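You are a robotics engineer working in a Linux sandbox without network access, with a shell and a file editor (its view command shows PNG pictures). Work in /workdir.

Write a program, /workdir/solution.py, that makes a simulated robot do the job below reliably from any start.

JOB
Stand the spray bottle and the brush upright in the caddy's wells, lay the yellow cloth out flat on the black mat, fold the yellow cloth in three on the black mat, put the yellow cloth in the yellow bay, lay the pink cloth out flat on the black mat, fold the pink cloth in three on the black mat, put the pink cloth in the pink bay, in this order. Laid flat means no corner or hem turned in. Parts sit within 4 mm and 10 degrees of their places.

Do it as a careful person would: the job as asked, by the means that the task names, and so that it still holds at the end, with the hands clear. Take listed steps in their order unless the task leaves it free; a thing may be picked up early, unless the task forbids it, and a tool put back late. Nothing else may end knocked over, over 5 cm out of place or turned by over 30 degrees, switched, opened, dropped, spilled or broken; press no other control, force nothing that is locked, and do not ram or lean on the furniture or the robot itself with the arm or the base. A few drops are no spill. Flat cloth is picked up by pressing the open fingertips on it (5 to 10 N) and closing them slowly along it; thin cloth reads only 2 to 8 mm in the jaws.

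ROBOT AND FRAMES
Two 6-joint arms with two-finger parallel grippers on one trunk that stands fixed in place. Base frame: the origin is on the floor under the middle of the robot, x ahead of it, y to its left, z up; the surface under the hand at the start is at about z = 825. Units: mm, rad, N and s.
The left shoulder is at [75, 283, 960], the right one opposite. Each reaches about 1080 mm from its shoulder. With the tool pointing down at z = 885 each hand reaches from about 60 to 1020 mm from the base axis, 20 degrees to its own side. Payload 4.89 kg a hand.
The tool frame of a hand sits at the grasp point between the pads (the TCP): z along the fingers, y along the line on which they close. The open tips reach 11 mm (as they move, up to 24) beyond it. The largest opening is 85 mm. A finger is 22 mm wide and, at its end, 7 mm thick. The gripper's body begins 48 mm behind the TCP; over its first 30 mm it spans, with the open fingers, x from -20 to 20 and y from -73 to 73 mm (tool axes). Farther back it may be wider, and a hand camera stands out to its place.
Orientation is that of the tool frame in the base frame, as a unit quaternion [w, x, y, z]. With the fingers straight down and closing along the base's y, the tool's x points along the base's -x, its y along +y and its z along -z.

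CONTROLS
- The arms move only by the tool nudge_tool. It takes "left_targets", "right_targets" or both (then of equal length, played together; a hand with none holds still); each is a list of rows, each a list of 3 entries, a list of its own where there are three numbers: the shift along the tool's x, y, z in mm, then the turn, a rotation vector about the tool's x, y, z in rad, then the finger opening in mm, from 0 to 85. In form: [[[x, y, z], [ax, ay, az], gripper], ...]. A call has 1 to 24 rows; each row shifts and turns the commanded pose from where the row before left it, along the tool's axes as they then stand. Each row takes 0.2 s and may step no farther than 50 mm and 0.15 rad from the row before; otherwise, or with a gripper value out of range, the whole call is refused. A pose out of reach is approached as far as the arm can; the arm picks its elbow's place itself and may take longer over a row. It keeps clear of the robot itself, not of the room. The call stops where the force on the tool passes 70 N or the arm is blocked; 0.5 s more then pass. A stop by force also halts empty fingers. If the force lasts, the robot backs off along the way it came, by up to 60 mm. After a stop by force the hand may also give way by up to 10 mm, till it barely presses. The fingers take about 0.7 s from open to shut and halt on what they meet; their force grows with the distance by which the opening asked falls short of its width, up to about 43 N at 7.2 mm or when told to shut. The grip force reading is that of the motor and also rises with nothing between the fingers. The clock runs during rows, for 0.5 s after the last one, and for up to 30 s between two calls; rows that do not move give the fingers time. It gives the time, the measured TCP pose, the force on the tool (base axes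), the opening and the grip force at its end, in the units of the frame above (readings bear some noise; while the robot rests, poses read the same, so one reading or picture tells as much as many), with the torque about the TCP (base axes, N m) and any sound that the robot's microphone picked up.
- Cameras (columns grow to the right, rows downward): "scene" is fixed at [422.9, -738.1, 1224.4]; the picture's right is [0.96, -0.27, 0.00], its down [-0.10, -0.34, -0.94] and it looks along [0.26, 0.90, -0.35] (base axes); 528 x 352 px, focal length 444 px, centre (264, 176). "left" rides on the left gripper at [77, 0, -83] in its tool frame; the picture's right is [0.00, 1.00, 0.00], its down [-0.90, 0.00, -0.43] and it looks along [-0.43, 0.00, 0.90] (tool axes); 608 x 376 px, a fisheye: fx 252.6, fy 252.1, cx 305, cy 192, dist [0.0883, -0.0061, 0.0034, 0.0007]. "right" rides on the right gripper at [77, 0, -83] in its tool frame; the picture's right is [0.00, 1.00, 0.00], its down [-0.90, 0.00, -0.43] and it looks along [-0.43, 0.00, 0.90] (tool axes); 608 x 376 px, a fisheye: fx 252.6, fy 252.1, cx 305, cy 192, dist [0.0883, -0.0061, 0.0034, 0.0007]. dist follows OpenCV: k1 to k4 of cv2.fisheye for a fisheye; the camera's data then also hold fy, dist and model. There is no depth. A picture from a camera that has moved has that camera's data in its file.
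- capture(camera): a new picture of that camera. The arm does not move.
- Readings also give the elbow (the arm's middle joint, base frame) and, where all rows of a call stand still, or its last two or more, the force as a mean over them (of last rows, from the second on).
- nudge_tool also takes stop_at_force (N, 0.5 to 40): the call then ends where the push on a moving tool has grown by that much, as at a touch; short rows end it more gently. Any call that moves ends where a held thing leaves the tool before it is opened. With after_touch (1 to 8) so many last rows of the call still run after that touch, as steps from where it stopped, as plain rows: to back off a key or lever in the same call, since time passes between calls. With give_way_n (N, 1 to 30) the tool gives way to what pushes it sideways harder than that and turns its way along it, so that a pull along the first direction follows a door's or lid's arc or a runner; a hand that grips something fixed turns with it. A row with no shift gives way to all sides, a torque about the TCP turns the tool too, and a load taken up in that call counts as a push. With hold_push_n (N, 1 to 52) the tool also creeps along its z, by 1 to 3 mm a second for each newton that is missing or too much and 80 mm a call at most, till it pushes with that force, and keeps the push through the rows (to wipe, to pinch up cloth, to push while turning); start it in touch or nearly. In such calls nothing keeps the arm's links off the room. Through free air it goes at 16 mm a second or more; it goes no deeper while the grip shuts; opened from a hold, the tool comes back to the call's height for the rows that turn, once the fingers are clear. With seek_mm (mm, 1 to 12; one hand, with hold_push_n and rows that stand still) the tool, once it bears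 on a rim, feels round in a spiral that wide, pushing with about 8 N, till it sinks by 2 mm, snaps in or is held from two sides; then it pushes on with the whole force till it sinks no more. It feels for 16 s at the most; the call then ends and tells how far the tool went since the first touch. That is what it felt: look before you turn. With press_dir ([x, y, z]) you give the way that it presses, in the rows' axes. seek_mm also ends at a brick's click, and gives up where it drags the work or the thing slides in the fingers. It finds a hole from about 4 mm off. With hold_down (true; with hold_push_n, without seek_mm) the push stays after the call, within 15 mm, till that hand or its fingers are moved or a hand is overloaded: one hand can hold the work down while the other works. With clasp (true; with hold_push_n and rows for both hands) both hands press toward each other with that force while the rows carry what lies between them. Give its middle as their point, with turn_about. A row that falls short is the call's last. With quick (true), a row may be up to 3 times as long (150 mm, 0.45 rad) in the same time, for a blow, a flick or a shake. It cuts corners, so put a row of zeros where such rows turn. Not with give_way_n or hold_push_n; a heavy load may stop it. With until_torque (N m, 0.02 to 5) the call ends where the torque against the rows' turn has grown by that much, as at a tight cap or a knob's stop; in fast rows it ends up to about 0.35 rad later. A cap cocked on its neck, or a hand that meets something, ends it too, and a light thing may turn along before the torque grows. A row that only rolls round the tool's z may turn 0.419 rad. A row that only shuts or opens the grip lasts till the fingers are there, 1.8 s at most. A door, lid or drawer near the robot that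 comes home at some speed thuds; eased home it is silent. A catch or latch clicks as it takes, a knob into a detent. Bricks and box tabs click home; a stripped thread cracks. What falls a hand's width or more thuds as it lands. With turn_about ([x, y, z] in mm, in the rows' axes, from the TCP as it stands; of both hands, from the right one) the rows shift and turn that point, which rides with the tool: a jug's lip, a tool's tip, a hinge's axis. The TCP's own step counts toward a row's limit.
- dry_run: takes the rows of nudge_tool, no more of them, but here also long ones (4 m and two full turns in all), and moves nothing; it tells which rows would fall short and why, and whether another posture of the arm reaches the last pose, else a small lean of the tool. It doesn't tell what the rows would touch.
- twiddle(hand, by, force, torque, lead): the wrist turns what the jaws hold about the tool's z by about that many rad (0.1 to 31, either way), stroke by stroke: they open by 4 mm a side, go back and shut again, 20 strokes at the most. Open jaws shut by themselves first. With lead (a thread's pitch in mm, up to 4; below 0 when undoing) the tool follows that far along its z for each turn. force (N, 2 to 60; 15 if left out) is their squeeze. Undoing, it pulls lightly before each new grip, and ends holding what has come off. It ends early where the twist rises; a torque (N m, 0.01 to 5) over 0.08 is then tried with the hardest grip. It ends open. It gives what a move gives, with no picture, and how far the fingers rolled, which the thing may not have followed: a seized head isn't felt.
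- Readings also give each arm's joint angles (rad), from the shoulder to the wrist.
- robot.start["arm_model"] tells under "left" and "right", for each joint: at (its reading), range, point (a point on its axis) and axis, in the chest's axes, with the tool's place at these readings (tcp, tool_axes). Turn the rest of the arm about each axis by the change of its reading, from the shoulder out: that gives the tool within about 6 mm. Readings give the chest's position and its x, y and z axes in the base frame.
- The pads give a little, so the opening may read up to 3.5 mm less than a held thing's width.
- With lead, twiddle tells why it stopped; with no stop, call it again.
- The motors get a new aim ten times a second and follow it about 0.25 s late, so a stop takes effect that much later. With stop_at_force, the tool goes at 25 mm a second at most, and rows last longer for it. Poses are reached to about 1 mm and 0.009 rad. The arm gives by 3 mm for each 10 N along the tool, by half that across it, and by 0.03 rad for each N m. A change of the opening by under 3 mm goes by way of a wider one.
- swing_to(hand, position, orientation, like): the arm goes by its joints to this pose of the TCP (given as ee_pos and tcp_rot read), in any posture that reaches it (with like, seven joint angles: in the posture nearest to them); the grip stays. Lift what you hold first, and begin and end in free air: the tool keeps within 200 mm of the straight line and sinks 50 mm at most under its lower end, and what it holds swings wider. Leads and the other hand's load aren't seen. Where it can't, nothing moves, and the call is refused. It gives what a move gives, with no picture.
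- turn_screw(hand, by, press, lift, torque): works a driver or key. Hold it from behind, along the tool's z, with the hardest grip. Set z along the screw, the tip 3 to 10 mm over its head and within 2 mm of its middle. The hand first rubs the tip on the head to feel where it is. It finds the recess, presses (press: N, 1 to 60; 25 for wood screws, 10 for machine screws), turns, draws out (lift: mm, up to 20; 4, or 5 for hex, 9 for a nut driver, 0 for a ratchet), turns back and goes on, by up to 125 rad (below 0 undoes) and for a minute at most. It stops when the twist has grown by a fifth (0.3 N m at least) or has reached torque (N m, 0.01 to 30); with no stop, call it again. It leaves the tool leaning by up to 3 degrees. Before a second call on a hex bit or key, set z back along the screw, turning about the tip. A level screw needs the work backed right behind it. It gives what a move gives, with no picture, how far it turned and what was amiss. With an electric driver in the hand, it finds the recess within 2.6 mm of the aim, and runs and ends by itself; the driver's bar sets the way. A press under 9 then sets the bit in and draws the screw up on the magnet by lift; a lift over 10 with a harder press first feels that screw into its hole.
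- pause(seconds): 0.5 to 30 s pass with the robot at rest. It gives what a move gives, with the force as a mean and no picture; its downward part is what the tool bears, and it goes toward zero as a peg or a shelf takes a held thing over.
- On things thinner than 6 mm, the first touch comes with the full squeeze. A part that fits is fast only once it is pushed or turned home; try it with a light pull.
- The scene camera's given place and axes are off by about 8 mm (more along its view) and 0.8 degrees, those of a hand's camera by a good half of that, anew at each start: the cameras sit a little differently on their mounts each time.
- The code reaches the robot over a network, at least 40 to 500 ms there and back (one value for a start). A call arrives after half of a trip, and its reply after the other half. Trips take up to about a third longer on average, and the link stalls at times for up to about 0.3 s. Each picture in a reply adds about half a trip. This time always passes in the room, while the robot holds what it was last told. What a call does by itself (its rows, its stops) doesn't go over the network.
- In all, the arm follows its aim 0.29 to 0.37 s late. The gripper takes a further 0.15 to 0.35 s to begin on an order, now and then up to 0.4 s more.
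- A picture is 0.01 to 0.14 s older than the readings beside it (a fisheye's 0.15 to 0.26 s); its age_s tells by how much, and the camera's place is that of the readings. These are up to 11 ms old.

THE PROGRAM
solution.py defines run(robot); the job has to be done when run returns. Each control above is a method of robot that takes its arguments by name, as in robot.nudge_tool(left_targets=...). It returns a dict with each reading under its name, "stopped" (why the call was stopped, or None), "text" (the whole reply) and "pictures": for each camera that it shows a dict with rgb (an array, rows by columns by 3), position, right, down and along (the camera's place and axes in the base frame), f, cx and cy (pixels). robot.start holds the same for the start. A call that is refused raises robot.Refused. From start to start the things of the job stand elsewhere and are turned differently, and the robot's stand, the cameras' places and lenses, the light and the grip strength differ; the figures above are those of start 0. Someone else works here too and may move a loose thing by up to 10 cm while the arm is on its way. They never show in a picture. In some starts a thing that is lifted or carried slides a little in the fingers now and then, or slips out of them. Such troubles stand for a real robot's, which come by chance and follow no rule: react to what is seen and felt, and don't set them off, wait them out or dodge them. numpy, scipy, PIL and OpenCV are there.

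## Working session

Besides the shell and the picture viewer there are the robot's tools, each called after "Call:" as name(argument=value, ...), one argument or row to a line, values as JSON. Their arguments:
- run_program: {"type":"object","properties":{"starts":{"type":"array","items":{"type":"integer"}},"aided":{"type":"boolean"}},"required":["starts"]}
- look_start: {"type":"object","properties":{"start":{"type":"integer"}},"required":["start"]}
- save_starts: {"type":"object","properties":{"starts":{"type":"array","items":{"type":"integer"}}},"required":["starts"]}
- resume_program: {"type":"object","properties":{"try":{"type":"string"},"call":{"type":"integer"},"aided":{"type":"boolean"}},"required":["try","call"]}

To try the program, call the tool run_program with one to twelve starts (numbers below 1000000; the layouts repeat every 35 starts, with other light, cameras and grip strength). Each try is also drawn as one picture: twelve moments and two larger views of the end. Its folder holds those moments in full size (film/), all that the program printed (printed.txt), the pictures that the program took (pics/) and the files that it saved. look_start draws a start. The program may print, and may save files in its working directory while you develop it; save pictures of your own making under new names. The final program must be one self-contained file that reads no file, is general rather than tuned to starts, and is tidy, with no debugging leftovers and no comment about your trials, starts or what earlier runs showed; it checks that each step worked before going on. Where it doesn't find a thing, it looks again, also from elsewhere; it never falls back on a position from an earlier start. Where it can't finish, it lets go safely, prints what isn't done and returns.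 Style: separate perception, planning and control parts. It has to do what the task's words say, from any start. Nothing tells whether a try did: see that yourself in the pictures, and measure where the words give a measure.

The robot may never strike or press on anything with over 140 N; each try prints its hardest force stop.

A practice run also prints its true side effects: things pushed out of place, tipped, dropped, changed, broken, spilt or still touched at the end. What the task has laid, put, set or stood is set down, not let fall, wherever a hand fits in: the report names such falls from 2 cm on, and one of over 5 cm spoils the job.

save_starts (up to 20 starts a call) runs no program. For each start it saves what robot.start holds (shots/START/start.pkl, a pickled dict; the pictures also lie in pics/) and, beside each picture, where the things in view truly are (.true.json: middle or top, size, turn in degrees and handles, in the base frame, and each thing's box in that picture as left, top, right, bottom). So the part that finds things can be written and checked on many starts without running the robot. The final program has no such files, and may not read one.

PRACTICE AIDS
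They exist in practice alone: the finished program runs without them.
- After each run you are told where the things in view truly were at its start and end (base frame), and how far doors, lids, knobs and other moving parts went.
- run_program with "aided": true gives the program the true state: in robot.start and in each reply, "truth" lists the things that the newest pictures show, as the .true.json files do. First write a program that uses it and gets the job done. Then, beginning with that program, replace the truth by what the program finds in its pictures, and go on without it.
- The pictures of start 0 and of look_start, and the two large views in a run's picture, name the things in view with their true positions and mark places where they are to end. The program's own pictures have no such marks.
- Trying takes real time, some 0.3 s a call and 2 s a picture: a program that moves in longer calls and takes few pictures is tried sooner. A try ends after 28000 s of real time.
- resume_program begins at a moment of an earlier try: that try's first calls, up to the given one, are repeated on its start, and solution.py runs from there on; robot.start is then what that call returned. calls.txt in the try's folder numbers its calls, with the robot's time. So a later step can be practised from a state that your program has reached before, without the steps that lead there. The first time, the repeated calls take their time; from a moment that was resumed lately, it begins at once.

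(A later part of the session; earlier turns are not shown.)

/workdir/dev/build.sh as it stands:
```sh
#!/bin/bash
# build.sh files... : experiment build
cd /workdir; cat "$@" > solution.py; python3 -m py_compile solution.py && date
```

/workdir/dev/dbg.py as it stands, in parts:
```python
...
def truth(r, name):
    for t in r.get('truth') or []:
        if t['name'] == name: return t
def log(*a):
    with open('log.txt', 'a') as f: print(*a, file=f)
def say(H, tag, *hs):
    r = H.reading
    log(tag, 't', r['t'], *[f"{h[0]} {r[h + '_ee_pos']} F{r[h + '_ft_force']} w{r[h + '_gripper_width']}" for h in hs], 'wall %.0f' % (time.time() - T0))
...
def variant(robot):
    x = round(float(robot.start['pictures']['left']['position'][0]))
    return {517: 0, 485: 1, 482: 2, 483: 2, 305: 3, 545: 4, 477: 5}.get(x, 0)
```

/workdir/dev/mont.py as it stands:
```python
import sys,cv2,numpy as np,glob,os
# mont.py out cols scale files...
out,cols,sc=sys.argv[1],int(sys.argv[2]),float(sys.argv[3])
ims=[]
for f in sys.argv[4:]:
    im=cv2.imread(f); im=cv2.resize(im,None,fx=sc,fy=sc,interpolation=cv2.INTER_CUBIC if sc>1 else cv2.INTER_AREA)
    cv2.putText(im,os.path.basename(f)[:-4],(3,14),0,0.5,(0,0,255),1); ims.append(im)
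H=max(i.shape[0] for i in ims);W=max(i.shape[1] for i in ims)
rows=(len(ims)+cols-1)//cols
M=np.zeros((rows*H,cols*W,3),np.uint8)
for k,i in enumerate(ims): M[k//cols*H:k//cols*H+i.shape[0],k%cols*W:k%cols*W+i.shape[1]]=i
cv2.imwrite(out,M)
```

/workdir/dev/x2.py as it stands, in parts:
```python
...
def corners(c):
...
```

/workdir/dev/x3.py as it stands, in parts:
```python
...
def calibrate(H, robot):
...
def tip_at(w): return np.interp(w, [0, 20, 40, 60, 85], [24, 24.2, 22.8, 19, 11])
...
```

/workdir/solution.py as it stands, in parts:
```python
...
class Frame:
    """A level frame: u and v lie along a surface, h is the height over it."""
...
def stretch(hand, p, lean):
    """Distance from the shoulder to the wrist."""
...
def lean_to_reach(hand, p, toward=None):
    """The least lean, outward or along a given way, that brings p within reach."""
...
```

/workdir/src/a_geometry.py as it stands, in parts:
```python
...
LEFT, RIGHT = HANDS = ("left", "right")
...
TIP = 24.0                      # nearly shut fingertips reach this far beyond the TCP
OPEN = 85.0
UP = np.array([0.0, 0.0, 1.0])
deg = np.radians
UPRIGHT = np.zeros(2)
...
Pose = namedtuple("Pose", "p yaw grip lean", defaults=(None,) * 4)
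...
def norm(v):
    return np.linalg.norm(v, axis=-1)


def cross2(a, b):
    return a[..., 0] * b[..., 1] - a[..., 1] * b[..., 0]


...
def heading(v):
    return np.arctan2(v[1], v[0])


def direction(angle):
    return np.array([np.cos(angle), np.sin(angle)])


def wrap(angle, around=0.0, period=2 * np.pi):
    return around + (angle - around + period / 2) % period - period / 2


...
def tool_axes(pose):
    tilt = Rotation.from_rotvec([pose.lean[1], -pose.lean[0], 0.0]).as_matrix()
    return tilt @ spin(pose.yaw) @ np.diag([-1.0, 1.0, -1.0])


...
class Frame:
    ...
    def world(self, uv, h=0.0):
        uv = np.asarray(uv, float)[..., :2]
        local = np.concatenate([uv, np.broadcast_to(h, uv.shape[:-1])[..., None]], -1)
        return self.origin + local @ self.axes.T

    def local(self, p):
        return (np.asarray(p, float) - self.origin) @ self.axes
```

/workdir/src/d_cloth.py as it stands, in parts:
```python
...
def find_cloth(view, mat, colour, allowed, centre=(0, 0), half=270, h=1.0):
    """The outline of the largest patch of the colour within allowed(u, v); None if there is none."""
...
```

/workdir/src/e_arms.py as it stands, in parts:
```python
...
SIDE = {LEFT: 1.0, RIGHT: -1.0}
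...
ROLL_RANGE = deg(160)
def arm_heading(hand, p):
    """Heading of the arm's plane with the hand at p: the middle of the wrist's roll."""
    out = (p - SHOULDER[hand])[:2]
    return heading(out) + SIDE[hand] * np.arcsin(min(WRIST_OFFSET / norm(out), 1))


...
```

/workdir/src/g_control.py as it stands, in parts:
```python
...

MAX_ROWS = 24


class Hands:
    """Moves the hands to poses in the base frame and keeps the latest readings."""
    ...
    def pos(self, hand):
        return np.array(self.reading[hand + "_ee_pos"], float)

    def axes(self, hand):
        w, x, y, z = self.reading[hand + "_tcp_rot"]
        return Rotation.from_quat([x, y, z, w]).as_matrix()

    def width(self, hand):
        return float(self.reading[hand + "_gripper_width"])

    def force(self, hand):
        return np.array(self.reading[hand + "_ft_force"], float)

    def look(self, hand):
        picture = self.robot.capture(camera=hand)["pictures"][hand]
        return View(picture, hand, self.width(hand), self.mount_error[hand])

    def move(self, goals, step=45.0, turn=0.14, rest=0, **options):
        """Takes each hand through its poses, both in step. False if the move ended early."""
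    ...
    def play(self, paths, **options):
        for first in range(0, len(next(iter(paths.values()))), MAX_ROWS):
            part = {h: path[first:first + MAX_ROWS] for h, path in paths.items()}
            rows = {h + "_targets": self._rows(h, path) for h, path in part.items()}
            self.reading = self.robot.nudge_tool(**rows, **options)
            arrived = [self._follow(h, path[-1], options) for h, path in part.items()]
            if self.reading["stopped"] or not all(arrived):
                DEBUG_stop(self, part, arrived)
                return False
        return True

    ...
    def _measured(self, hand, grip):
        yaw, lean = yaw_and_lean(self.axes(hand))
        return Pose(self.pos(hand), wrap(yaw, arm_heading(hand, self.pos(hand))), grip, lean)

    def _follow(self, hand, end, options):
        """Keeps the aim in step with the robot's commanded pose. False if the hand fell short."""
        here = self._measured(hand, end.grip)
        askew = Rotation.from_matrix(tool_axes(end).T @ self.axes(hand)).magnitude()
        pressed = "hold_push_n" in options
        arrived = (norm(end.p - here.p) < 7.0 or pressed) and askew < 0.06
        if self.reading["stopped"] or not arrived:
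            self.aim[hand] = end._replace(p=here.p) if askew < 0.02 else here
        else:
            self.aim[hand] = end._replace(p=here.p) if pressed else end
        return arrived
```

View /tmp/m.jpg

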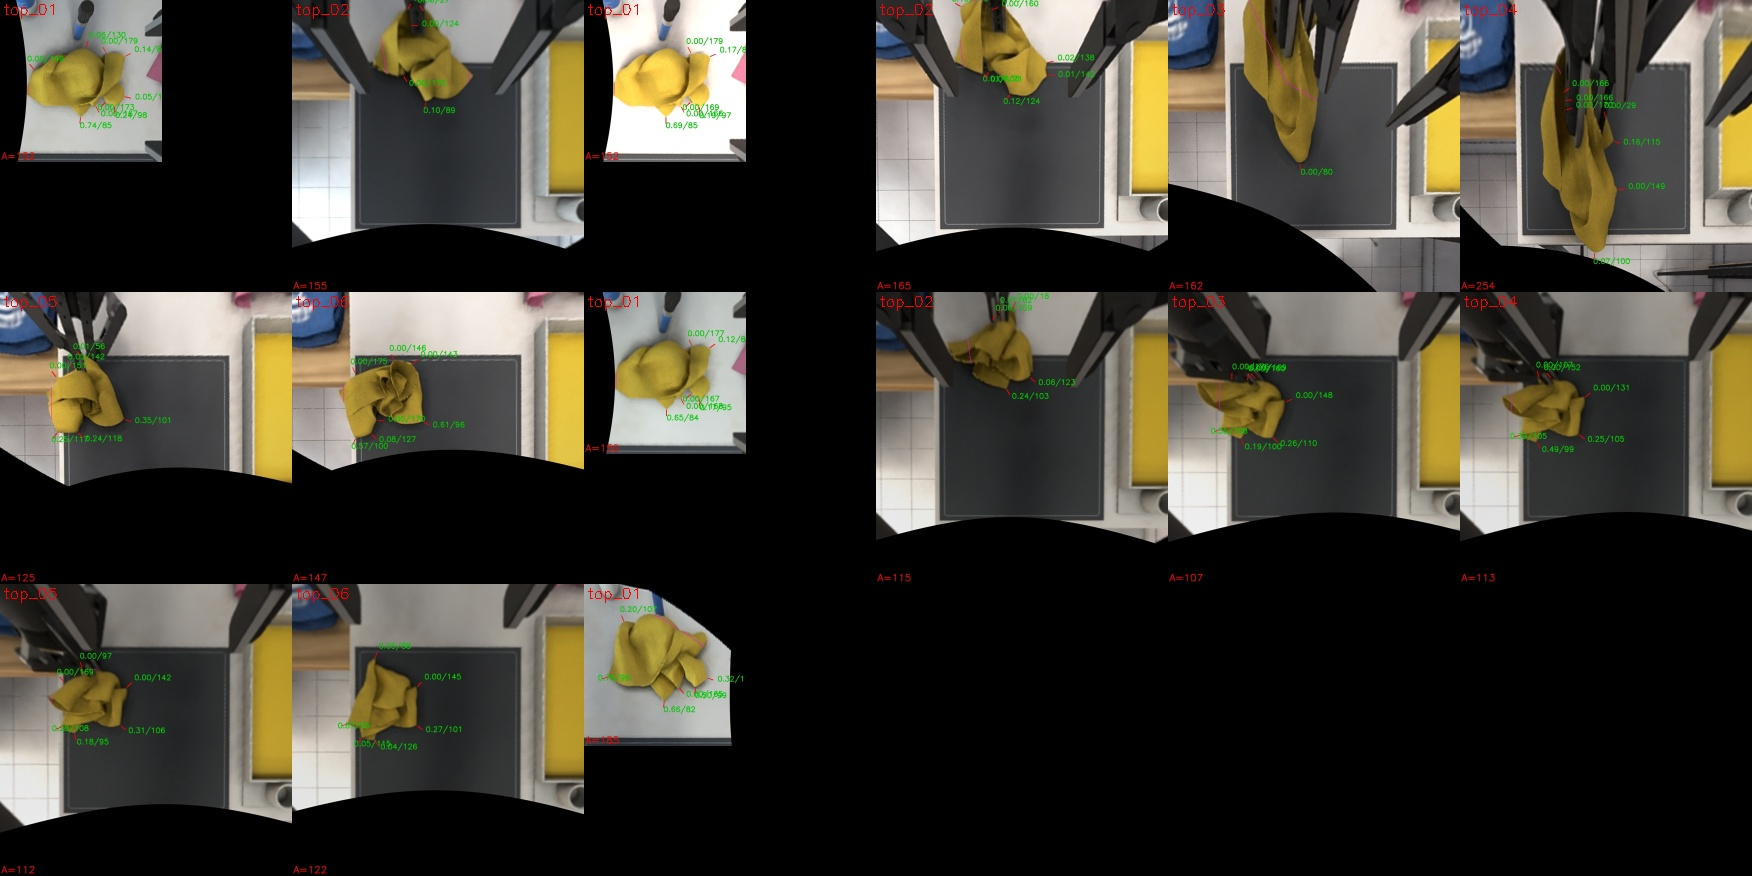

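```bash
cd /workdir && ls runs; ls runs/005_start0/pics runs/006_start7/pics runs/006_start42/pics runs/006_start15/pics | grep -v json | tr '\n' ' '
```

```text
003_start3
004_start0
005_start0
006_start15
006_start42
006_start7
007_start112
007_start147
007_start182
007_start42
007_start7
007_start77
008_start112
008_start42
008_start7
008_start77
runs/005_start0/pics: 000_left.png 000_right.png 000_scene.png 002_left.png 005_left.png 007_left.png 010_scene.png 012_scene.png 013_right.png 014_left.png 016_scene.png  runs/006_start15/pics: 000_left.png 000_right.png 000_scene.png 007_scene.png 011_right.png  runs/006_start42/pics: 000_left.png 000_right.png 000_scene.png 007_scene.png 011_right.png  runs/006_start7/pics: 000_left.png 000_right.png 000_scene.png 007_scene.png 011_right.png 
```

```bash
cd /workdir && python3 dev/mont.py /tmp/m.jpg 3 1.0 runs/005_start0/pics/{005_left,007_left,010_scene,012_scene,013_right,016_scene}.png
```

```text
(no output)
```

View /tmp/m.jpg

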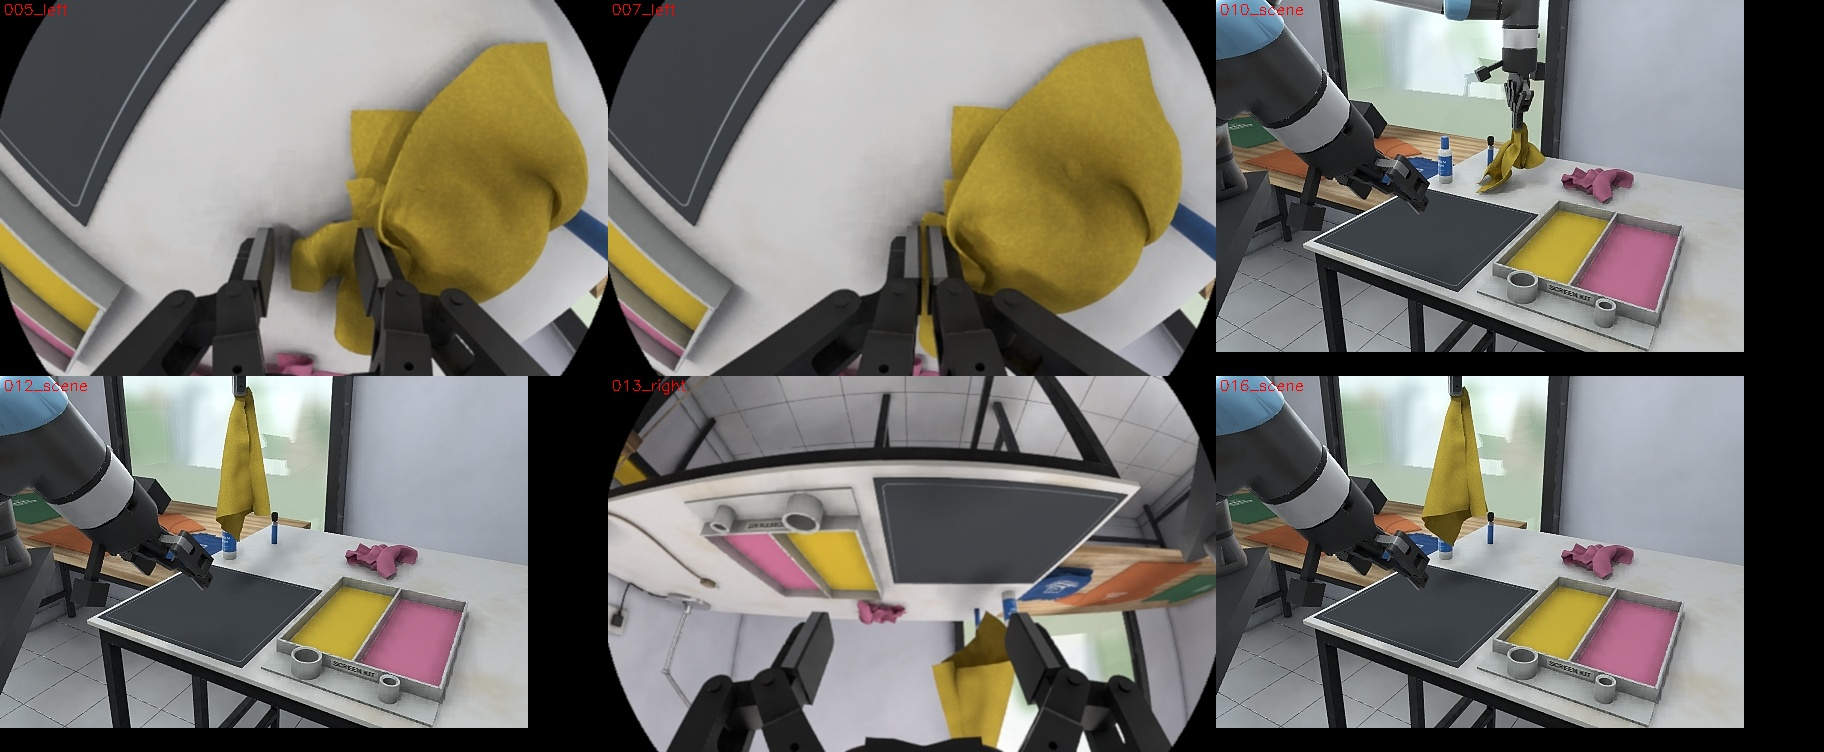

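```bash
cd /workdir && ls runs/008_start7/pics runs/008_start112/pics | grep -v json | tr '\n' ' '; grep -h "grab\|span\|closed" runs/008_start{112,77,42}/log.txt | cut -c1-110 | grep -A1 "grab left"
```

```text
runs/008_start112/pics: 000_left.png 000_right.png 000_scene.png 003_left.png 006_left.png 008_right.png 011_right.png 014_left.png 017_left.png 019_left.png 023_scene.png 027_right.png 029_right.png 032_right.png 036_scene.png 041_right.png 044_right.png 046_right.png 050_scene.png 055_right.png 058_right.png 060_right.png 064_scene.png 069_right.png 072_right.png 073_scene.png  runs/008_start7/pics: 000_left.png 000_right.png 000_scene.png 003_left.png 006_left.png 008_right.png 011_right.png 014_left.png 016_left.png 019_left.png 023_scene.png 027_right.png 029_right.png 032_right.png 040_scene.png 045_right.png   grab left [  3.01 224.5 ] [-0.02  1.  ] 0.6530744936581283 yaw 46.0
 closed t 37.7 l [731.1, 231.8, 854.5] F[-1.7, 0.8, 7.6] w8.7 wall 87
--
  grab left [  1.86 224.82] [0.01 1.  ] 0.6918399096154667 yaw -45.0
 closed t 37.4 l [731.3, 229.5, 852.6] F[0.8, -1.3, 6.8] w7.8 wall 104
--
  grab left [  0.23 224.81] [0.04 1.  ] 0.5490737566173218 yaw 43.0
 closed t 34.7 l [727.2, 224.8, 852.7] F[0.3, -1.3, 8.2] w2.9 wall 84
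```

```bash
cd /workdir && cat >> src/e_arms.py <<'EOF'


def in_roll_range(hand, pose):
    return abs(pose.yaw - arm_heading(hand, pose.p)) <= ROLL_RANGE


def hand_balls(pose):
    """Balls that enclose a hand with its camera and wrist: centres and radii."""
    half = pose.grip / 2
    balls = [(0, s * y, z, r) for s in (-1, 1) for y, z, r in ((half + 6, 5, 15), (half + 14, -25, 20), (half / 2 + 25, -58, 28))]
    balls += [(0, 0, -95, 44), (0, 0, -150, 46), (0, 0, -210, 48), (0, 0, -270, 56), (0, 0, -340, 62),
              (84, 0, -90, 33), (60, 0, -125, 30), (-52, 0, -150, 28)]
    balls = np.array(balls, float)
    return pose.p + balls[:, :3] @ tool_axes(pose).T, balls[:, 3]


def gap_between(left, right):
    (a, ra), (b, rb) = hand_balls(left), hand_balls(right)
    return (norm(a[:, None] - b) - ra[:, None] - rb).min()
EOF
python3 - <<'EOF'
import re
s=open('/workdir/src/g_control.py').read()
old=s[s.index('    def _follow('):]
new='''    def _follow(self, hand, path, options):
        """Keeps the aim in step with the robot's commanded pose. False if the hand fell short."""
        end = path[-1]
        here = self._measured(hand, end.grip)
        askew = Rotation.from_matrix(tool_axes(end).T @ self.axes(hand)).magnitude()
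        pressed = "hold_push_n" in options
        arrived = (norm(end.p - here.p) < 15.0 or pressed) and askew < 0.06
        DEBUG_follow(self, hand, path, here, askew, options)
        if self.reading["stopped"] or not arrived:
            self.aim[hand] = end._replace(p=here.p) if askew < 0.02 else here
        elif pressed:
            self.aim[hand] = end._replace(p=here.p - GIVE * self.force(hand)[2] * UP)
        elif norm(self.force(hand)) < 4.0 and norm(end.p - here.p) > 1.5:
            self.aim[hand] = end._replace(p=here.p)
        else:
            self.aim[hand] = end
        return arrived
'''
s=s.replace(old,new).replace("self._follow(h, path[-1], options)","self._follow(h, path, options)").replace("MAX_ROWS = 24\n","MAX_ROWS = 24\nGIVE = 0.3                      # mm that the arm yields along the tool for each newton\n")
open('/workdir/src/g_control.py','w').write(s)
EOF
cat >> dev/dbg.py <<'EOF'
def DEBUG_follow(H, hand, path, here, askew, options):
    with open('follow.txt', 'a') as f:
        print(H.reading['t'], hand, 'err', (here.p - path[-1].p).round(1), 'askew %.3f' % askew, 'laststep %.0f' % (norm(path[-1].p - path[-2].p) if len(path) > 1 else -1), 'F', H.force(hand), options, bool(H.reading['stopped']), file=f)
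EOF
cat > dev/x4.py <<'EOF'
HOME = {LEFT: ((-110, 330), 250), RIGHT: ((150, -330), 250)}
class Cloth:
    def __init__(self, H, M, colour, robot):
        self.H, self.M, self.colour, self.robot = H, M, colour, robot
        self.across, self.inset, self.w = 1, 33, 40
        self.rng = np.random.default_rng(1)
    def park(self, hand):
        p, h = HOME[hand]
        return Pose(self.M.world(p, h), wrap(0.0, self.H.aim[hand].yaw) * 0 + (deg(-45) if hand == LEFT else deg(45)), OPEN, UPRIGHT)
    def overview(self, centre=(0, 0)):
        H, W = self.H, self.M.world
        up = lambda h: Pose(W(self.M.local(H.aim[h].p), max(130, self.M.local(H.aim[h].p)[2])))
        c = np.array(centre, float)
        H.move({LEFT: [up(LEFT), self.park(LEFT)._replace(p=W((-150, 380), 250))], RIGHT: [up(RIGHT), Pose(W(c + [0, 10], 250), deg(45), OPEN)]}, turn=0.148)
        return find_cloth(H.look(RIGHT), self.M, self.colour, free, c)
    def yaws(self, c):
        base = self.M.yaw + heading(c.inward) + (0 if self.across else np.pi / 2)
        return [base + k * np.pi for k in range(-3, 4)]
    def pinch(self, poses):
        H = self.H; w = self.w
        H.move({h: [p._replace(p=p.p + 110 * UP, grip=w), p._replace(p=p.p + 40 * UP, grip=w), p._replace(p=p.p + (tip_at(w) + 2) * UP, grip=w)] for h, p in poses.items()}, turn=0.148)
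        for h in poses:
            a = H.aim[h]
            H.play({h: [a] * 3 + [a._replace(grip=g, p=a.p + [0.03 * (k % 2), 0, 0]) for k, g in enumerate(np.r_[np.linspace(w, 0, 9)[1:], 0, 0, 0], 1)]}, hold_push_n=7); say(H, ' closed', h)
        H.move({h: Pose(H.aim[h].p + 40 * UP) for h in poses}, step=20); say(H, ' lifted', *poses)
        return all(H.width(h) > 1.1 for h in poses)
    def release(self, *hands):
        H = self.H
        H.move({h: Pose(grip=45) for h in hands})
        H.move({h: Pose(H.aim[h].p + 60 * UP) for h in hands}, step=30)
    def one_hand(self, c):
        H, M, W = self.H, self.M, self.M.world
        p = W(c.at + self.inset * c.inward); end = W((0, 230), 28)
        turn = wrap(deg(-90) - heading(c.inward))
        opts = [(y, t) for y in self.yaws(c) for t in (turn, turn - 2 * np.pi * np.sign(turn)) if in_roll_range(LEFT, Pose(p, y)) and in_roll_range(LEFT, Pose(end, y + t)) and in_roll_range(LEFT, Pose(W((0, -130)), y + t))]
        y, t = min(opts, key=lambda o: abs(o[0] - H.aim[LEFT].yaw) + abs(o[1]))
        log('ONE', c.at, c.inward, round(c.sharpness, 2), np.degrees([y, t]))
        H.move({RIGHT: self.park(RIGHT)})
        if not self.pinch({LEFT: Pose(p, y, self.w, UPRIGHT)}):
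            self.release(LEFT); return False
        q = M.local(H.pos(LEFT))
        H.move({LEFT: [Pose(W(q * 0.8, 220)), Pose(W((0, -60), 390), y + t), Pose(W((0, -135), 390))]})
        self.trail()
        return True
    def trail(self):
        H, W = self.H, self.M.world
        self.robot.capture(camera='scene')
        H.move({LEFT: [Pose(W((0, -135), 345)), Pose(W((0, -20), 290)), Pose(W((0, 200), 60)), Pose(W((0, 240), 30))]}, step=35); say(H, 'laid', LEFT)
        self.release(LEFT)
    def plan_pair(self, o, a, b):
        M, W = self.M, self.M.world
        if W(a.at)[1] < W(b.at)[1]: a, b = b, a
        d = a.at - b.at
        if abs(wrap(M.yaw + heading(d) - np.pi / 2)) > deg(70): return None
        turn = wrap(np.pi - heading(d))
        s = np.sign(cross2(d, o.centre - b.at))      # +1: the cloth trails toward -v
        starts, ends = {}, {}
        for h, c in ((LEFT, a), (RIGHT, b)):
            t = turn
            if c.sharpness > 0.25:
                t = turn + np.clip(wrap(heading([SIDE[h], -s]) - heading(c.inward) - turn), -deg(50), deg(50))
            p = W(c.at + self.inset * c.inward, TIP); e = W((-SIDE[h] * 100, s * 100), TIP); e2 = W((-SIDE[h] * 100, -s * 160), TIP)
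            starts[h] = [(Pose(p, y, self.w, UPRIGHT), Pose(e, y + t, self.w, UPRIGHT)) for y in self.yaws(c) if in_roll_range(h, Pose(p, y)) and in_roll_range(h, Pose(e, y + t)) and in_roll_range(h, Pose(e2, y + t))]
        best = max(((min(gap_between(l[0], r[0]), gap_between(l[1], r[1]), 60) - 0.1 * abs(l[0].yaw + .5) - 0.1 * abs(r[0].yaw - .5), l, r) for l in starts[LEFT] for r in starts[RIGHT]), key=lambda x: x[0], default=None)
        if best is None or best[0] < 15: return None
        return s, {LEFT: best[1], RIGHT: best[2]}
    def best_pair(self, o):
        best = (0, None)
        for i, a in enumerate(o.corners):
            for b in o.corners[:i]:
                d = norm(a.at - b.at)
                if not 190 < d < 290: continue
                score = (0.15 + a.sharpness) * (0.15 + b.sharpness) * (1 if d < 270 else 0.5) * self.rng.uniform(0.9, 1.1)
                if score > best[0]:
                    plan = self.plan_pair(o, a, b)
                    if plan: best = (score, plan, a, b)
        return best
    def two_hands(self, s, plan):
        H, M, W = self.H, self.M, self.M.world
        if not self.pinch({h: plan[h][0]._replace(p=plan[h][0].p - TIP * UP) for h in HANDS}):
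            self.release(*HANDS); return False
        pl, pr = M.local(H.pos(LEFT)), M.local(H.pos(RIGHT)); span = norm(pl - pr)
        path = {LEFT: [], RIGHT: []}; m0 = (pl + pr)[:2] / 2; a0 = heading(pr - pl)
        v0 = -165 if s > 0 else 190
        for t in (0.25, 0.5, 0.75, 1):
            m = m0 * (1 - t * t) + np.array([0, v0]) * t * t; d = direction(a0 * (1 - t)) * span / 2
            for h in HANDS:
                path[h].append(Pose(W(m - SIDE[h] * d, 60 + 230 * min(1, 1.8 * t)), plan[h][0].yaw * (1 - t) + t * plan[h][1].yaw))
        H.move(path); say(H, 'up', LEFT, RIGHT)
        if H.move({h: Pose(W((-SIDE[h] * 150, v0), 290)) for h in HANDS}, step=3, stop_at_force=2):
            log('never taut')
        say(H, 'taut', LEFT, RIGHT)
        span = norm(H.pos(LEFT) - H.pos(RIGHT)) - 6; log('span', span)
        self.robot.capture(camera='scene')
        H.move({h: [Pose(W((-SIDE[h] * span / 2, v), z)) for v, z in ((v0, 255), (v0 + s * 70, 220), (s * 85, 42), (s * 105, 28))] for h in HANDS}, step=30)
        say(H, 'laid', LEFT, RIGHT)
        self.release(*HANDS)
        return True
EOF
cat > dev/e6.py <<'EOF'
def run(robot):
    H = Hands(robot)
    M = calibrate(H, robot); W = M.world
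    k = variant(robot)
    C = Cloth(H, M, 'yellow', robot)
    C.across, C.inset, C.w = [(1, 33, 40), (0, 30, 40), (1, 27, 30), (0, 24, 50), (1, 33, 40), (0, 30, 40)][k]
    log('variant', C.across, C.inset, C.w)
    H.move({LEFT: Pose(W((-20, 280), 160), deg(-45)), RIGHT: C.park(RIGHT)})
    o = find_cloth(H.look(LEFT), M, 'yellow', free, (0, 290), 150, 5)
    c = min(o.corners, key=lambda c: c.at[0])
    C.one_hand(c); centre = (0, 80)
    for rep in range(5):
        o = C.overview(centre)
        log('area', o.area, [(c.at.round(), round(float(c.sharpness), 2)) for c in o.corners if c.sharpness > 0.1])
        if o.area > 62000 and sum(c.sharpness > 0.3 for c in o.corners) == 4: break
        best = C.best_pair(o)
        if best[0] > 0.08:
            log('PAIR', round(best[0], 2), best[1][0], best[2].at, best[3].at)
            if C.two_hands(*best[1]): centre = (0, 0)
        else:
            if C.one_hand(max(o.corners, key=lambda c: c.sharpness + norm(c.at - o.centre) / 400)): centre = (0, 80)
    else:
        C.overview(centre)
    say(H, 'end'); log(truth(robot.capture(camera='scene'), 'yellow cloth'))
EOF
dev/build.sh src/{a_geometry,b_camera,d_cloth,e_arms,g_control}.py dev/{dbg,x3,x4,e6}.py
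```

```text
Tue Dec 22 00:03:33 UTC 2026
```

Call:
run_program(
  starts=[7,42,77,112],
  aided=true,
)

```text
start 7: the program ran to its end; ended at 223 s after 73 calls; force stops 0; side effects: none; picture: runs/009_start7/film.png
truly, at the start (base frame, mm): screen spray bottle middle [775.0, 413.0, 882.0], turned -171.0 degrees; dusting brush middle [800.0, 310.0, 867.0], turned -35.0 degrees; yellow cloth middle [748.0, 250.0, 841.0]; black mat top [541.0, 42.0, 827.0], turned -135.0 degrees; yellow bay top [749.0, -93.0, 829.0], turned -45.0 degrees; pink cloth middle [907.0, 97.0, 846.0]; pink bay top [834.0, -177.0, 829.0], turned -45.0 degrees; cleaning caddy middle [774.0, -152.0, 841.0], turned -45.0 degrees; folded blue t-shirt middle [572.0, 528.0, 771.0], turned -44.0 degrees; folded blue t-shirt middle [567.0, 528.0, 750.0], turned -46.0 degrees
truly, at the end (base frame, mm): screen spray bottle middle [775.0, 413.0, 882.0], turned -171.0 degrees; dusting brush middle [800.0, 310.0, 867.0], turned -35.0 degrees; yellow cloth middle [647.0, 139.0, 839.0]; black mat top [541.0, 42.0, 827.0], turned -135.0 degrees; yellow bay top [749.0, -93.0, 829.0], turned -45.0 degrees; pink cloth middle [907.0, 97.0, 846.0]; pink bay top [834.0, -177.0, 829.0], turned -45.0 degrees; folded blue t-shirt middle [572.0, 528.0, 771.0], turned -44.0 degrees; folded blue t-shirt middle [567.0, 528.0, 750.0], turned -46.0 degrees; cleaning caddy middle [774.0, -152.0, 841.0], turned -45.0 degrees

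start 42: the program crashed; ended at 95 s after 33 calls; force stops 0; side effects: none; picture: runs/009_start42/film.png
truly, at the start (base frame, mm): screen spray bottle middle [775.0, 413.0, 882.0], turned -171.0 degrees; dusting brush middle [800.0, 310.0, 867.0], turned -35.0 degrees; yellow cloth middle [748.0, 250.0, 841.0]; black mat top [541.0, 42.0, 827.0], turned -135.0 degrees; yellow bay top [749.0, -92.0, 829.0], turned -45.0 degrees; pink cloth middle [907.0, 97.0, 846.0]; pink bay top [834.0, -177.0, 829.0], turned -45.0 degrees; cleaning caddy middle [774.0, -152.0, 841.0], turned -45.0 degrees; folded blue t-shirt middle [572.0, 528.0, 771.0], turned -44.0 degrees
truly, at the end (base frame, mm): screen spray bottle middle [775.0, 413.0, 882.0], turned -171.0 degrees; dusting brush middle [800.0, 310.0, 867.0], turned -35.0 degrees; yellow cloth middle [623.0, 226.0, 832.0]; black mat top [541.0, 42.0, 827.0], turned -135.0 degrees; yellow bay top [749.0, -92.0, 829.0], turned -45.0 degrees; pink cloth middle [907.0, 97.0, 846.0]; pink bay top [834.0, -177.0, 829.0], turned -45.0 degrees; folded blue t-shirt middle [572.0, 528.0, 771.0], turned -44.0 degrees; folded blue t-shirt middle [567.0, 528.0, 750.0], turned -46.0 degrees; cleaning caddy middle [774.0, -152.0, 841.0], turned -45.0 degrees
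Traceback (most recent call last):
  File "solution.py", line 664, in run
    if C.one_hand(max(o.corners, key=lambda c: c.sharpness + norm(c.at - o.centre) / 400)): centre = (0, 80)
       ~~~~~~~~~~^^^^^^^^^^^^^^^^^^^^^^^^^^^^^^^^^^^^^^^^^^^^^^^^^^^^^^^^^^^^^^^^^^^^^^^^^
  File "solution.py", line 581, in one_hand
    y, t = min(opts, key=lambda o: abs(o[0] - H.aim[LEFT].yaw) + abs(o[1]))
           ~~~^^^^^^^^^^^^^^^^^^^^^^^^^^^^^^^^^^^^^^^^^^^^^^^^^^^^^^^^^^^^^
ValueError: min() iterable argument is empty

start 77: the program ran to its end; ended at 208 s after 73 calls; force stops 0; side effects: none; picture: runs/009_start77/film.png
truly, at the start (base frame, mm): screen spray bottle middle [775.0, 413.0, 882.0], turned -171.0 degrees; dusting brush middle [800.0, 310.0, 867.0], turned -35.0 degrees; yellow cloth middle [748.0, 250.0, 841.0]; black mat top [541.0, 42.0, 827.0], turned -135.0 degrees; yellow bay top [749.0, -92.0, 829.0], turned -45.0 degrees; pink cloth middle [907.0, 97.0, 846.0]; pink bay top [834.0, -177.0, 829.0], turned -45.0 degrees; cleaning caddy middle [774.0, -152.0, 841.0], turned -45.0 degrees
truly, at the end (base frame, mm): screen spray bottle middle [775.0, 413.0, 882.0], turned -171.0 degrees; dusting brush middle [800.0, 310.0, 867.0], turned -35.0 degrees; yellow cloth middle [588.0, 122.0, 836.0]; black mat top [541.0, 42.0, 827.0], turned -135.0 degrees; yellow bay top [749.0, -92.0, 829.0], turned -45.0 degrees; pink cloth middle [907.0, 97.0, 846.0]; pink bay top [834.0, -177.0, 829.0], turned -45.0 degrees; folded blue t-shirt middle [572.0, 528.0, 771.0], turned -44.0 degrees; folded blue t-shirt middle [567.0, 528.0, 750.0], turned -46.0 degrees; cleaning caddy middle [774.0, -152.0, 841.0], turned -45.0 degrees

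start 112: the program ran to its end; ended at 232 s after 81 calls; force stops 0; side effects: none; picture: runs/009_start112/film.png
truly, at the start (base frame, mm): screen spray bottle middle [775.0, 413.0, 882.0], turned -171.0 degrees; dusting brush middle [800.0, 310.0, 867.0], turned -35.0 degrees; yellow cloth middle [748.0, 250.0, 841.0]; black mat top [541.0, 42.0, 827.0], turned -135.0 degrees; yellow bay top [749.0, -92.0, 829.0], turned -45.0 degrees; pink cloth middle [907.0, 97.0, 846.0]; pink bay top [834.0, -177.0, 829.0], turned -45.0 degrees; cleaning caddy middle [774.0, -152.0, 841.0], turned -45.0 degrees; folded blue t-shirt middle [572.0, 528.0, 771.0], turned -44.0 degrees; folded blue t-shirt middle [567.0, 528.0, 750.0], turned -46.0 degrees; orange t-shirt middle [342.0, 894.0, 742.0]
truly, at the end (base frame, mm): screen spray bottle middle [775.0, 413.0, 882.0], turned -171.0 degrees; dusting brush middle [800.0, 310.0, 867.0], turned -35.0 degrees; yellow cloth middle [663.0, 190.0, 835.0]; black mat top [541.0, 42.0, 827.0], turned -135.0 degrees; yellow bay top [749.0, -92.0, 829.0], turned -45.0 degrees; pink cloth middle [907.0, 97.0, 846.0]; pink bay top [834.0, -177.0, 829.0], turned -45.0 degrees; folded blue t-shirt middle [572.0, 528.0, 771.0], turned -44.0 degrees; folded blue t-shirt middle [567.0, 528.0, 750.0], turned -46.0 degrees; cleaning caddy middle [774.0, -152.0, 841.0], turned -45.0 degrees
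```

```bash
cd /workdir; python3 dev/mont.py /tmp/m.jpg 6 0.27 runs/009_start7/top_0[2-7].jpg runs/009_start77/top_0[2-7].jpg runs/009_start112/top_0[2-7].jpg runs/009_start42/top_0[1-7].jpg; for s in 7 77 112 42; do echo == $s; grep -h "ONE\|PAIR\|span\|lifted\|SHORT\|variant" runs/009_start$s/log.txt | sed 's/\[[0-9., ]*\] F\[[^]]*\]//g' | cut -c1-110 | tr '\n' ';'; echo; done
```

```text
== 7
variant 1 33 40;ONE [-101.69  268.55] [0.95 0.32] 0.77 [ -26.4  -108.65]; lifted t 39.4 l  w1.7 wall 66;PAIR 0.11 -1.0 [32.16  6.43] [-29.86 219.49]; lifted t 76.0 l  w2.6 r  w0.1 wall 179;PAIR 0.15 -1.0 [35.98 10.51] [-38.43 233.77]; lifted t 102.8 l  w6.4 r  w1.4 wall 252;  !! SHORT None ('left', array([ 612.,  240., 1117.]), 1, array([ 614.3,  237.2, 1117.3]), -5) ('right', array;  !! SHORT None ('left', array([ 570.,  281., 1117.]), -5, array([ 608.3,  242.7, 1116.6]), -5) ('right', arra;span 187.3891413704503;  !! SHORT None ('left', array([401.,  33., 855.]), -5, array([ 609.7,  242.4, 1099.7]), -5) ('right', array([;  !! SHORT None ('left', array([ 610.,  242., 1160.]), -5, array([ 610.6,  243.6, 1128.4]), -5) ('right', arra;ONE [-11.16 158.04] [0.23 0.97] 0.61 [  31.85 -166.9 ]; lifted t 133.3 l  w3.3 wall 372;PAIR 0.14 -1.0 [118.63 173.11] [-75.8  174.48];  !! SHORT stopped in row 2 (right hand): the held thing left the tool; the commanded pose is now the measured; lifted t 179.4 l  w2.8 r  w0.0 wall 607;ONE [116.63 179.88] [-0.99  0.16] 0.69 [-54.43  99.37]; lifted t 204.2 l  w8.3 wall 674;
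== 77
variant 1 27 30;ONE [-99.8  267.57] [0.94 0.35] 0.76 [ -24.56 -110.29]; lifted t 39.5 l  w1.7 wall 73;  !! SHORT stopped in row 18 (left hand): the held thing left the tool; the commanded pose is now the measured;ONE [ 50.79 -62.15] [-0.93  0.37] 0.1 [-66.26 111.42]; lifted t 74.3 l [525.7, -12.3, 892.9] F[0.5, -0.1, 0.4] w2.8 wall 152;PAIR 0.24 1.0 [ 13.25 276.81] [62.67 70.81];  !! SHORT stopped in row 2 (right hand): the held thing left the tool; the commanded pose is now the measured; lifted t 108.5 l  w2.5 r  w0.0 wall 259;PAIR 0.14 1.0 [41.4  47.86] [-12.2  278.26]; lifted t 132.7 l  w2.1 r  w2.9 wall 344;span 206.7097788067112;PAIR 0.08 -1.0 [ 37.01 -54.48] [-116.13  126.62]; lifted t 168.3 l  w2.5 r  w0.0 wall 542;ONE [ 29.11 -53.46] [-0.51  0.86] 0.21 [-104.22  149.38]; lifted t 190.0 l  w2.1 wall 603;
== 112
variant 0 24 50;ONE [-97.94 267.3 ] [0.93 0.36] 0.75 [  66.72 -111.21]; lifted t 39.6 l  w2.5 wall 71;PAIR 0.42 -1.0 [81.37  7.5 ] [-101.72   79.06]; lifted t 78.2 l  w1.7 r  w2.4 wall 168;  !! SHORT None ('left', array([ 616.,  236., 1117.]), -89, array([ 598.6,  221.2, 1116.7]), -92) ('right', ar;span 174.00608323053967;  !! SHORT None ('left', array([406.,  28., 855.]), -92, array([ 604.2,  231.3, 1097.4]), -92) ('right', array;  !! SHORT None ('left', array([ 604.,  231., 1157.]), -92, array([ 603.7,  231.8, 1126.9]), -92) ('right', ar;PAIR 0.21 -1.0 [104.21  83.83] [-79.01 224.17]; lifted t 116.9 l  w2.4 r  w3.0 wall 286;  !! SHORT None ('left', array([ 604.,  247., 1117.]), 84, array([ 612. ,  237.5, 1117. ]), 62) ('right', arra;span 189.97211536338526;  !! SHORT None ('left', array([400.,  34., 855.]), 62, array([ 607.7,  241.9, 1099.1]), 62) ('right', array([;  !! SHORT None ('left', array([ 608.,  242., 1159.]), 62, array([ 607.7,  241.4, 1128.7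]), 62) ('right', arra;ONE [107.59  96.52] [0.23 0.97] 0.2 [ 121.94 -166.42]; lifted t 145.3 l  w3.5 wall 361;ONE [-22.73 299.04] [ 0.25 -0.97] 0.17 [-29.86 -14.62]; lifted t 180.5 l  w2.8 wall 529;PAIR 0.53 -1.0 [-21.56  70.83] [-26.58 265.19]; lifted t 216.3 l  w2.8 r  w1.8 wall 669;  !! SHORT None ('left', array([ 616.,  236., 1117.]), 91, array([ 622.8,  240.7, 1117.4]), 78) ('right', arra;span 159.96523732396494;  !! SHORT None ('left', array([411.,  23., 855.]), 78, array([ 619. ,  237.7, 1099.1]), 78) ('right', array([;  !! SHORT None ('left', array([ 619.,  238., 1159.]), 78, array([ 618.5,  237.2, 1128.5]), 78) ('right', arra;
== 42
variant 0 30 40;ONE [-101.43  267.78] [0.93 0.36] 0.78 [  65.76 -110.82]; lifted t 46.2 l  w2.3 wall 85;PAIR 0.46 -1.0 [ 88.81 -14.04] [-122.08   96.88]; lifted t 81.1 l  w2.1 r [610.8, -6.2, 889.0] F[0.3, 0.9, -0.1] w2.3 wall 165;  !! SHORT None ('left', array([ 605.,  246., 1117.]), 90, array([ 587.9,  230.4, 1116.2]), 86) ('right', arra;span 193.397768292426;  !! SHORT None ('left', array([398.,  36., 855.]), 86, array([ 597. ,  237.6, 1099.5]), 86) ('right', array([;  !! SHORT None ('left', array([ 597.,  238., 1160.]), 86, array([ 597.7,  237.7, 1129. ]), 86) ('right', arra;
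```

View /tmp/m.jpg

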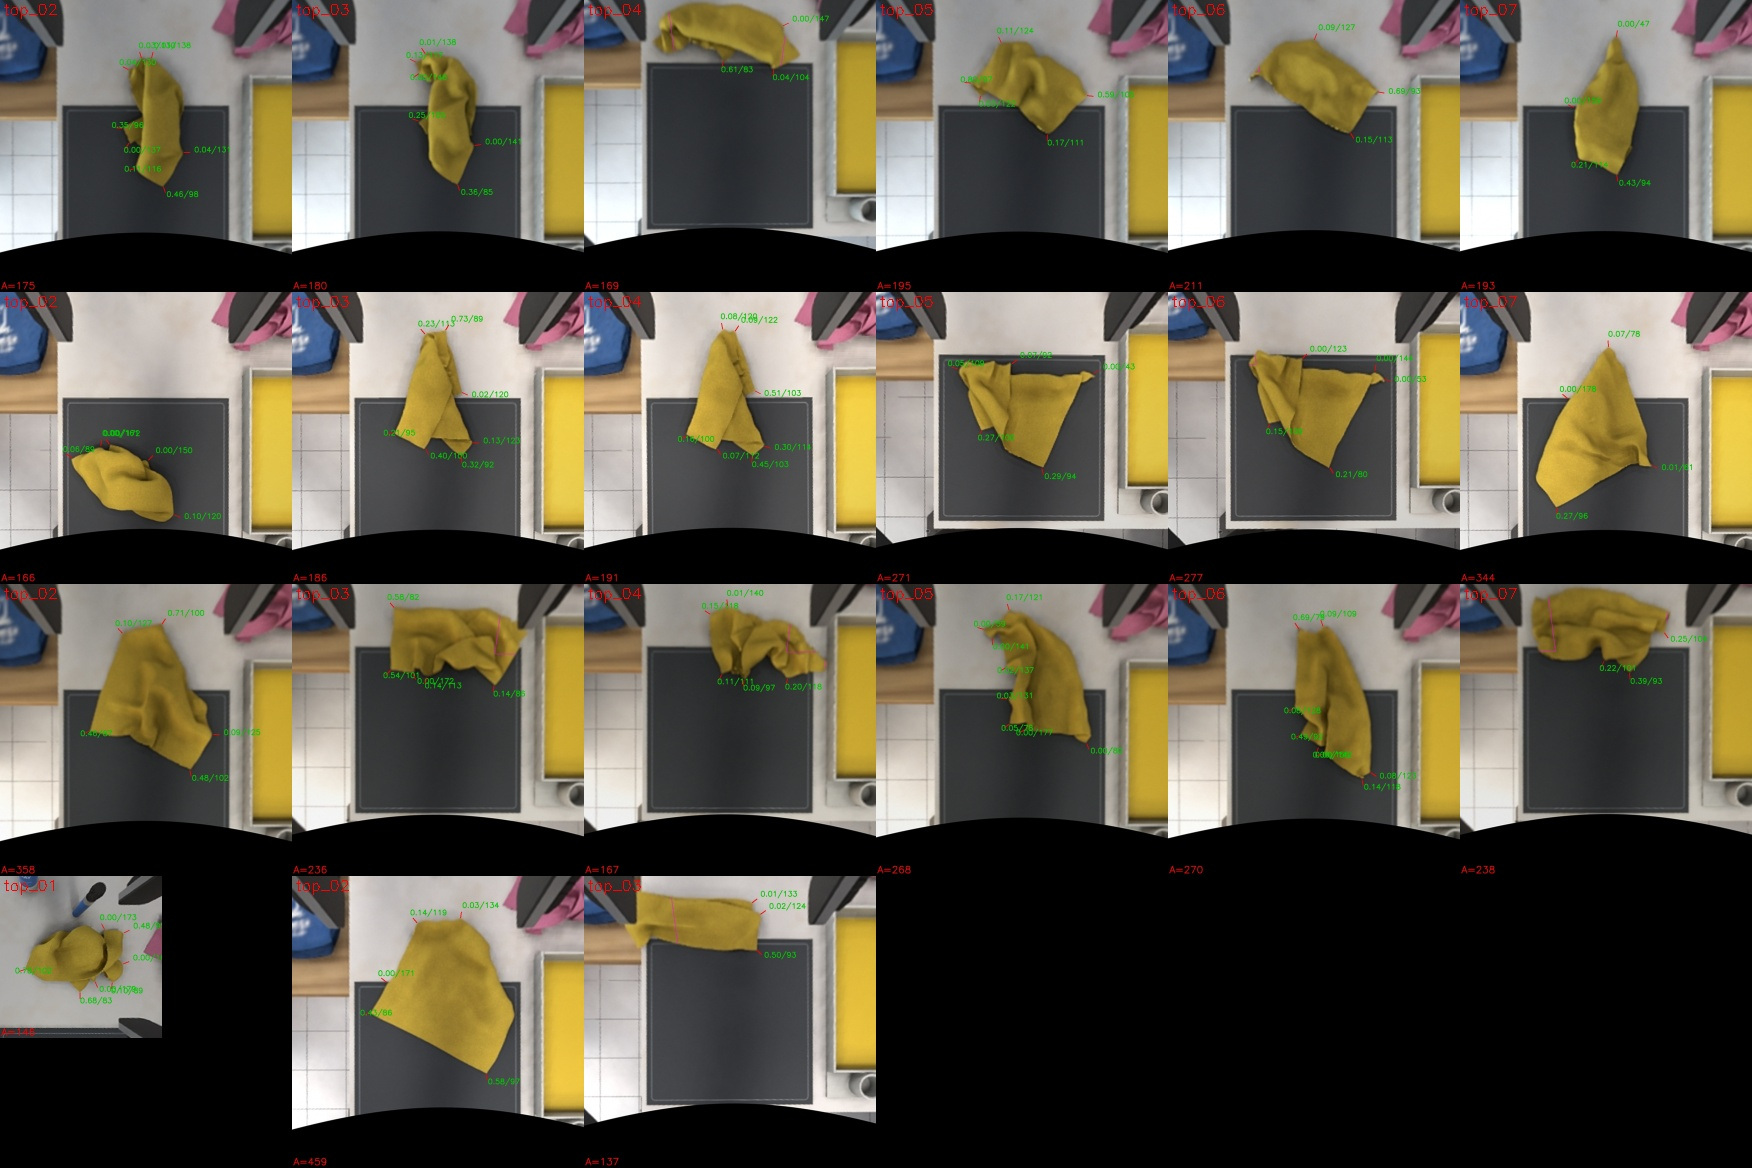

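```bash
cd /workdir && grep -h "SHORT" runs/009_start42/log.txt | head -2 | cut -c1-700; grep -h "^up\|^taut" runs/009_start42/log.txt; sed -n 1,40p runs/009_start42/follow.txt | cut -c1-120; cat > /tmp/t.py <<'EOF'
exec(open('/workdir/solution.py').read())
M=Frame([541,42,827],deg(-45))
for p in [((93,190),290),((93,140),290),((110,110),30),((110,100),290)]:
    print(p, stretch(RIGHT,M.world(*p),UPRIGHT), np.degrees(norm(lean_to_reach(RIGHT,M.world(*p)))))
EOF
python3 /tmp/t.py
```

```text
  !! SHORT None ('left', array([ 605.,  246., 1117.]), 90, array([ 587.9,  230.4, 1116.2]), 86) ('right', array([ 745.,  106., 1117.]), 180, array([ 716.8,   80.1, 1115.3]), 175) , [0.0003, 0.0001, 1.0]]
  !! SHORT None ('left', array([398.,  36., 855.]), 86, array([ 597. ,  237.6, 1099.5]), 86) ('right', array([ 535., -101.,  855.]), 175, array([ 720.3,   83.5, 1109.1]), 175) 0.0, 1.0]]
up t 83.9 l [587.9, 230.4, 1116.2] F[1.8, -1.4, 0.1] w2.1 r [716.8, 80.1, 1115.3] F[-0.6, 2.2, -0.2] w2.3 wall 173
taut t 85.3 l [587.4, 231.4, 1116.9] F[1.6, -1.4, 0.8] w2.1 r [717.5, 80.3, 1115.4] F[-1.0, 1.8, -0.2] w2.3 wall 177
6.7 left err [ 1.2  0.4 -0.2] askew 0.006 laststep 32 F [ 0.6 -0.5  0.7] {} False
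6.7 right err [-0.5  0.4  0.9] askew 0.000 laststep 40 F [-0.8  0.4  0.1] {} False
12.8 left err [ 0.6 -0.9  0.5] askew 0.005 laststep 8 F [ 0.   0.6 -0.1] {} False
16.9 left err [ 0.3 -0.5  0.1] askew 0.003 laststep 38 F [-0.3  1.2  0.7] {} False
16.9 right err [-0.3 -0.4  0.4] askew 0.000 laststep 34 F [-0.3 -0.6  0.2] {} False
21.7 right err [-0.5  0.1 -0.9] askew 0.005 laststep 8 F [-0.4  0.7 -0.9] {} False
28.7 left err [ 0.3 -0.2 -0.1] askew 0.003 laststep 11 F [ 0.2  0.3 -0.3] {} False
28.7 right err [-1.7  1.2 -0.9] askew 0.002 laststep 41 F [-0.2 -0.6  0.2] {} False
30.3 right err [ 0.3 -0.8  0.5] askew 0.000 laststep -1 F [ 0.4 -0.8  0. ] {} False
34.5 left err [-0.4 -0.4  0.2] askew 0.003 laststep 15 F [-0.3 -0.3 -0.1] {} False
44.2 left err [ 0.1 -0.8 -0.2] askew 0.007 laststep 0 F [ 1.5 -1.7  6.1] {'hold_push_n': 7} False
46.2 left err [-1.   0.  -1.6] askew 0.003 laststep 20 F [ 0.5 -0.3 -0.4] {} False
51.0 left err [-0.9 -0.2 -0.1] askew 0.003 laststep 38 F [0.3 1.  0.2] {} False
55.8 left err [ 0.5 -0.2 -0.9] askew 0.003 laststep 25 F [ 0.  -0.6  0.2] {} False
58.1 left err [ 0.6 -0.  -0.9] askew 0.002 laststep -1 F [ 0.1 -0.2  0.1] {} False
59.4 left err [ 0.8  0.1 -0.9] askew 0.002 laststep 30 F [ 0.5 -1.2 -0.1] {} False
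62.5 left err [-0.6  0.2  0.1] askew 0.002 laststep 24 F [0.2 0.6 0.1] {} False
62.5 right err [-0.3 -1.  -0.2] askew 0.002 laststep 45 F [-0.4 -0.2 -0.2] {} False
67.8 left err [-0.5 -0.  -0.6] askew 0.004 laststep 15 F [ 0.1 -0.6  0.8] {} False
67.8 right err [ 0.1 -0.3  0.6] askew 0.005 laststep 15 F [ 0.3  0.  -1.4] {} False
73.5 left err [-0.2 -0.   0.6] askew 0.005 laststep 0 F [ 0.  -1.4  6.8] {'hold_push_n': 7} False
79.8 right err [1.1 1.4 0.9] askew 0.009 laststep 0 F [-0.7  1.8  7.5] {'hold_push_n': 7} False
81.1 left err [-0.6  0.  -0.2] askew 0.006 laststep 20 F [ 1.2 -1.  -0.6] {} False
81.1 right err [-0.7 -1.2 -1.5] askew 0.006 laststep 20 F [ 0.3  0.9 -0.1] {} False
83.9 left err [-17.4 -15.3  -0.8] askew 0.071 laststep 23 F [ 1.8 -1.4  0.1] {} False
83.9 right err [-27.9 -26.   -1.7] askew 0.083 laststep 34 F [-0.6  2.2 -0.2] {} False
85.3 left err [ 18.3 -50.7  -0.1] askew 0.002 laststep 3 F [ 1.6 -1.4  0.8] {'stop_at_force': 2} True
85.3 right err [-63.5  10.6  -1.6] askew 0.005 laststep 3 F [-1.   1.8 -0.2] {'stop_at_force': 2} True
86.6 left err [199.1 201.6 244.5] askew 0.003 laststep 24 F [ 0.5 -1.   0.2] {} False
86.6 right err [185.8 184.4 254.1] askew 0.005 laststep 24 F [-0.2  1.6 -0.3] {} False
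88.9 left err [-0.4  0.8 -0.5] askew 0.002 laststep -1 F [ 0.1  1.  -0.5] {} False
88.9 right err [ 0.3 -0.3  0. ] askew 0.007 laststep -1 F [ 0.1  0.1 -0.4] {} False
90.0 left err [  0.7   0.1 -30.5] askew 0.005 laststep 30 F [-1.   0.   0.2] {} False
90.0 right err [ -0.8  -1.1 -55.2] askew 0.011 laststep 30 F [-0.2  0.3 -0.3] {} False
94.2 left err [0.7 0.5 0.7] askew 0.006 laststep 13 F [ 0.1 -0.5  0.1] {} False
94.2 right err [ 0.9  0.2 -2. ] askew 0.015 laststep 11 F [-0.1 -0.1  0.6] {} False
((93, 190), 290) 853.0594531505758 14.0
((93, 140), 290) 809.0520170257778 4.0
((110, 110), 30) 690.3649142106963 0.0
((110, 100), 290) 776.5624130847578 0.0
```

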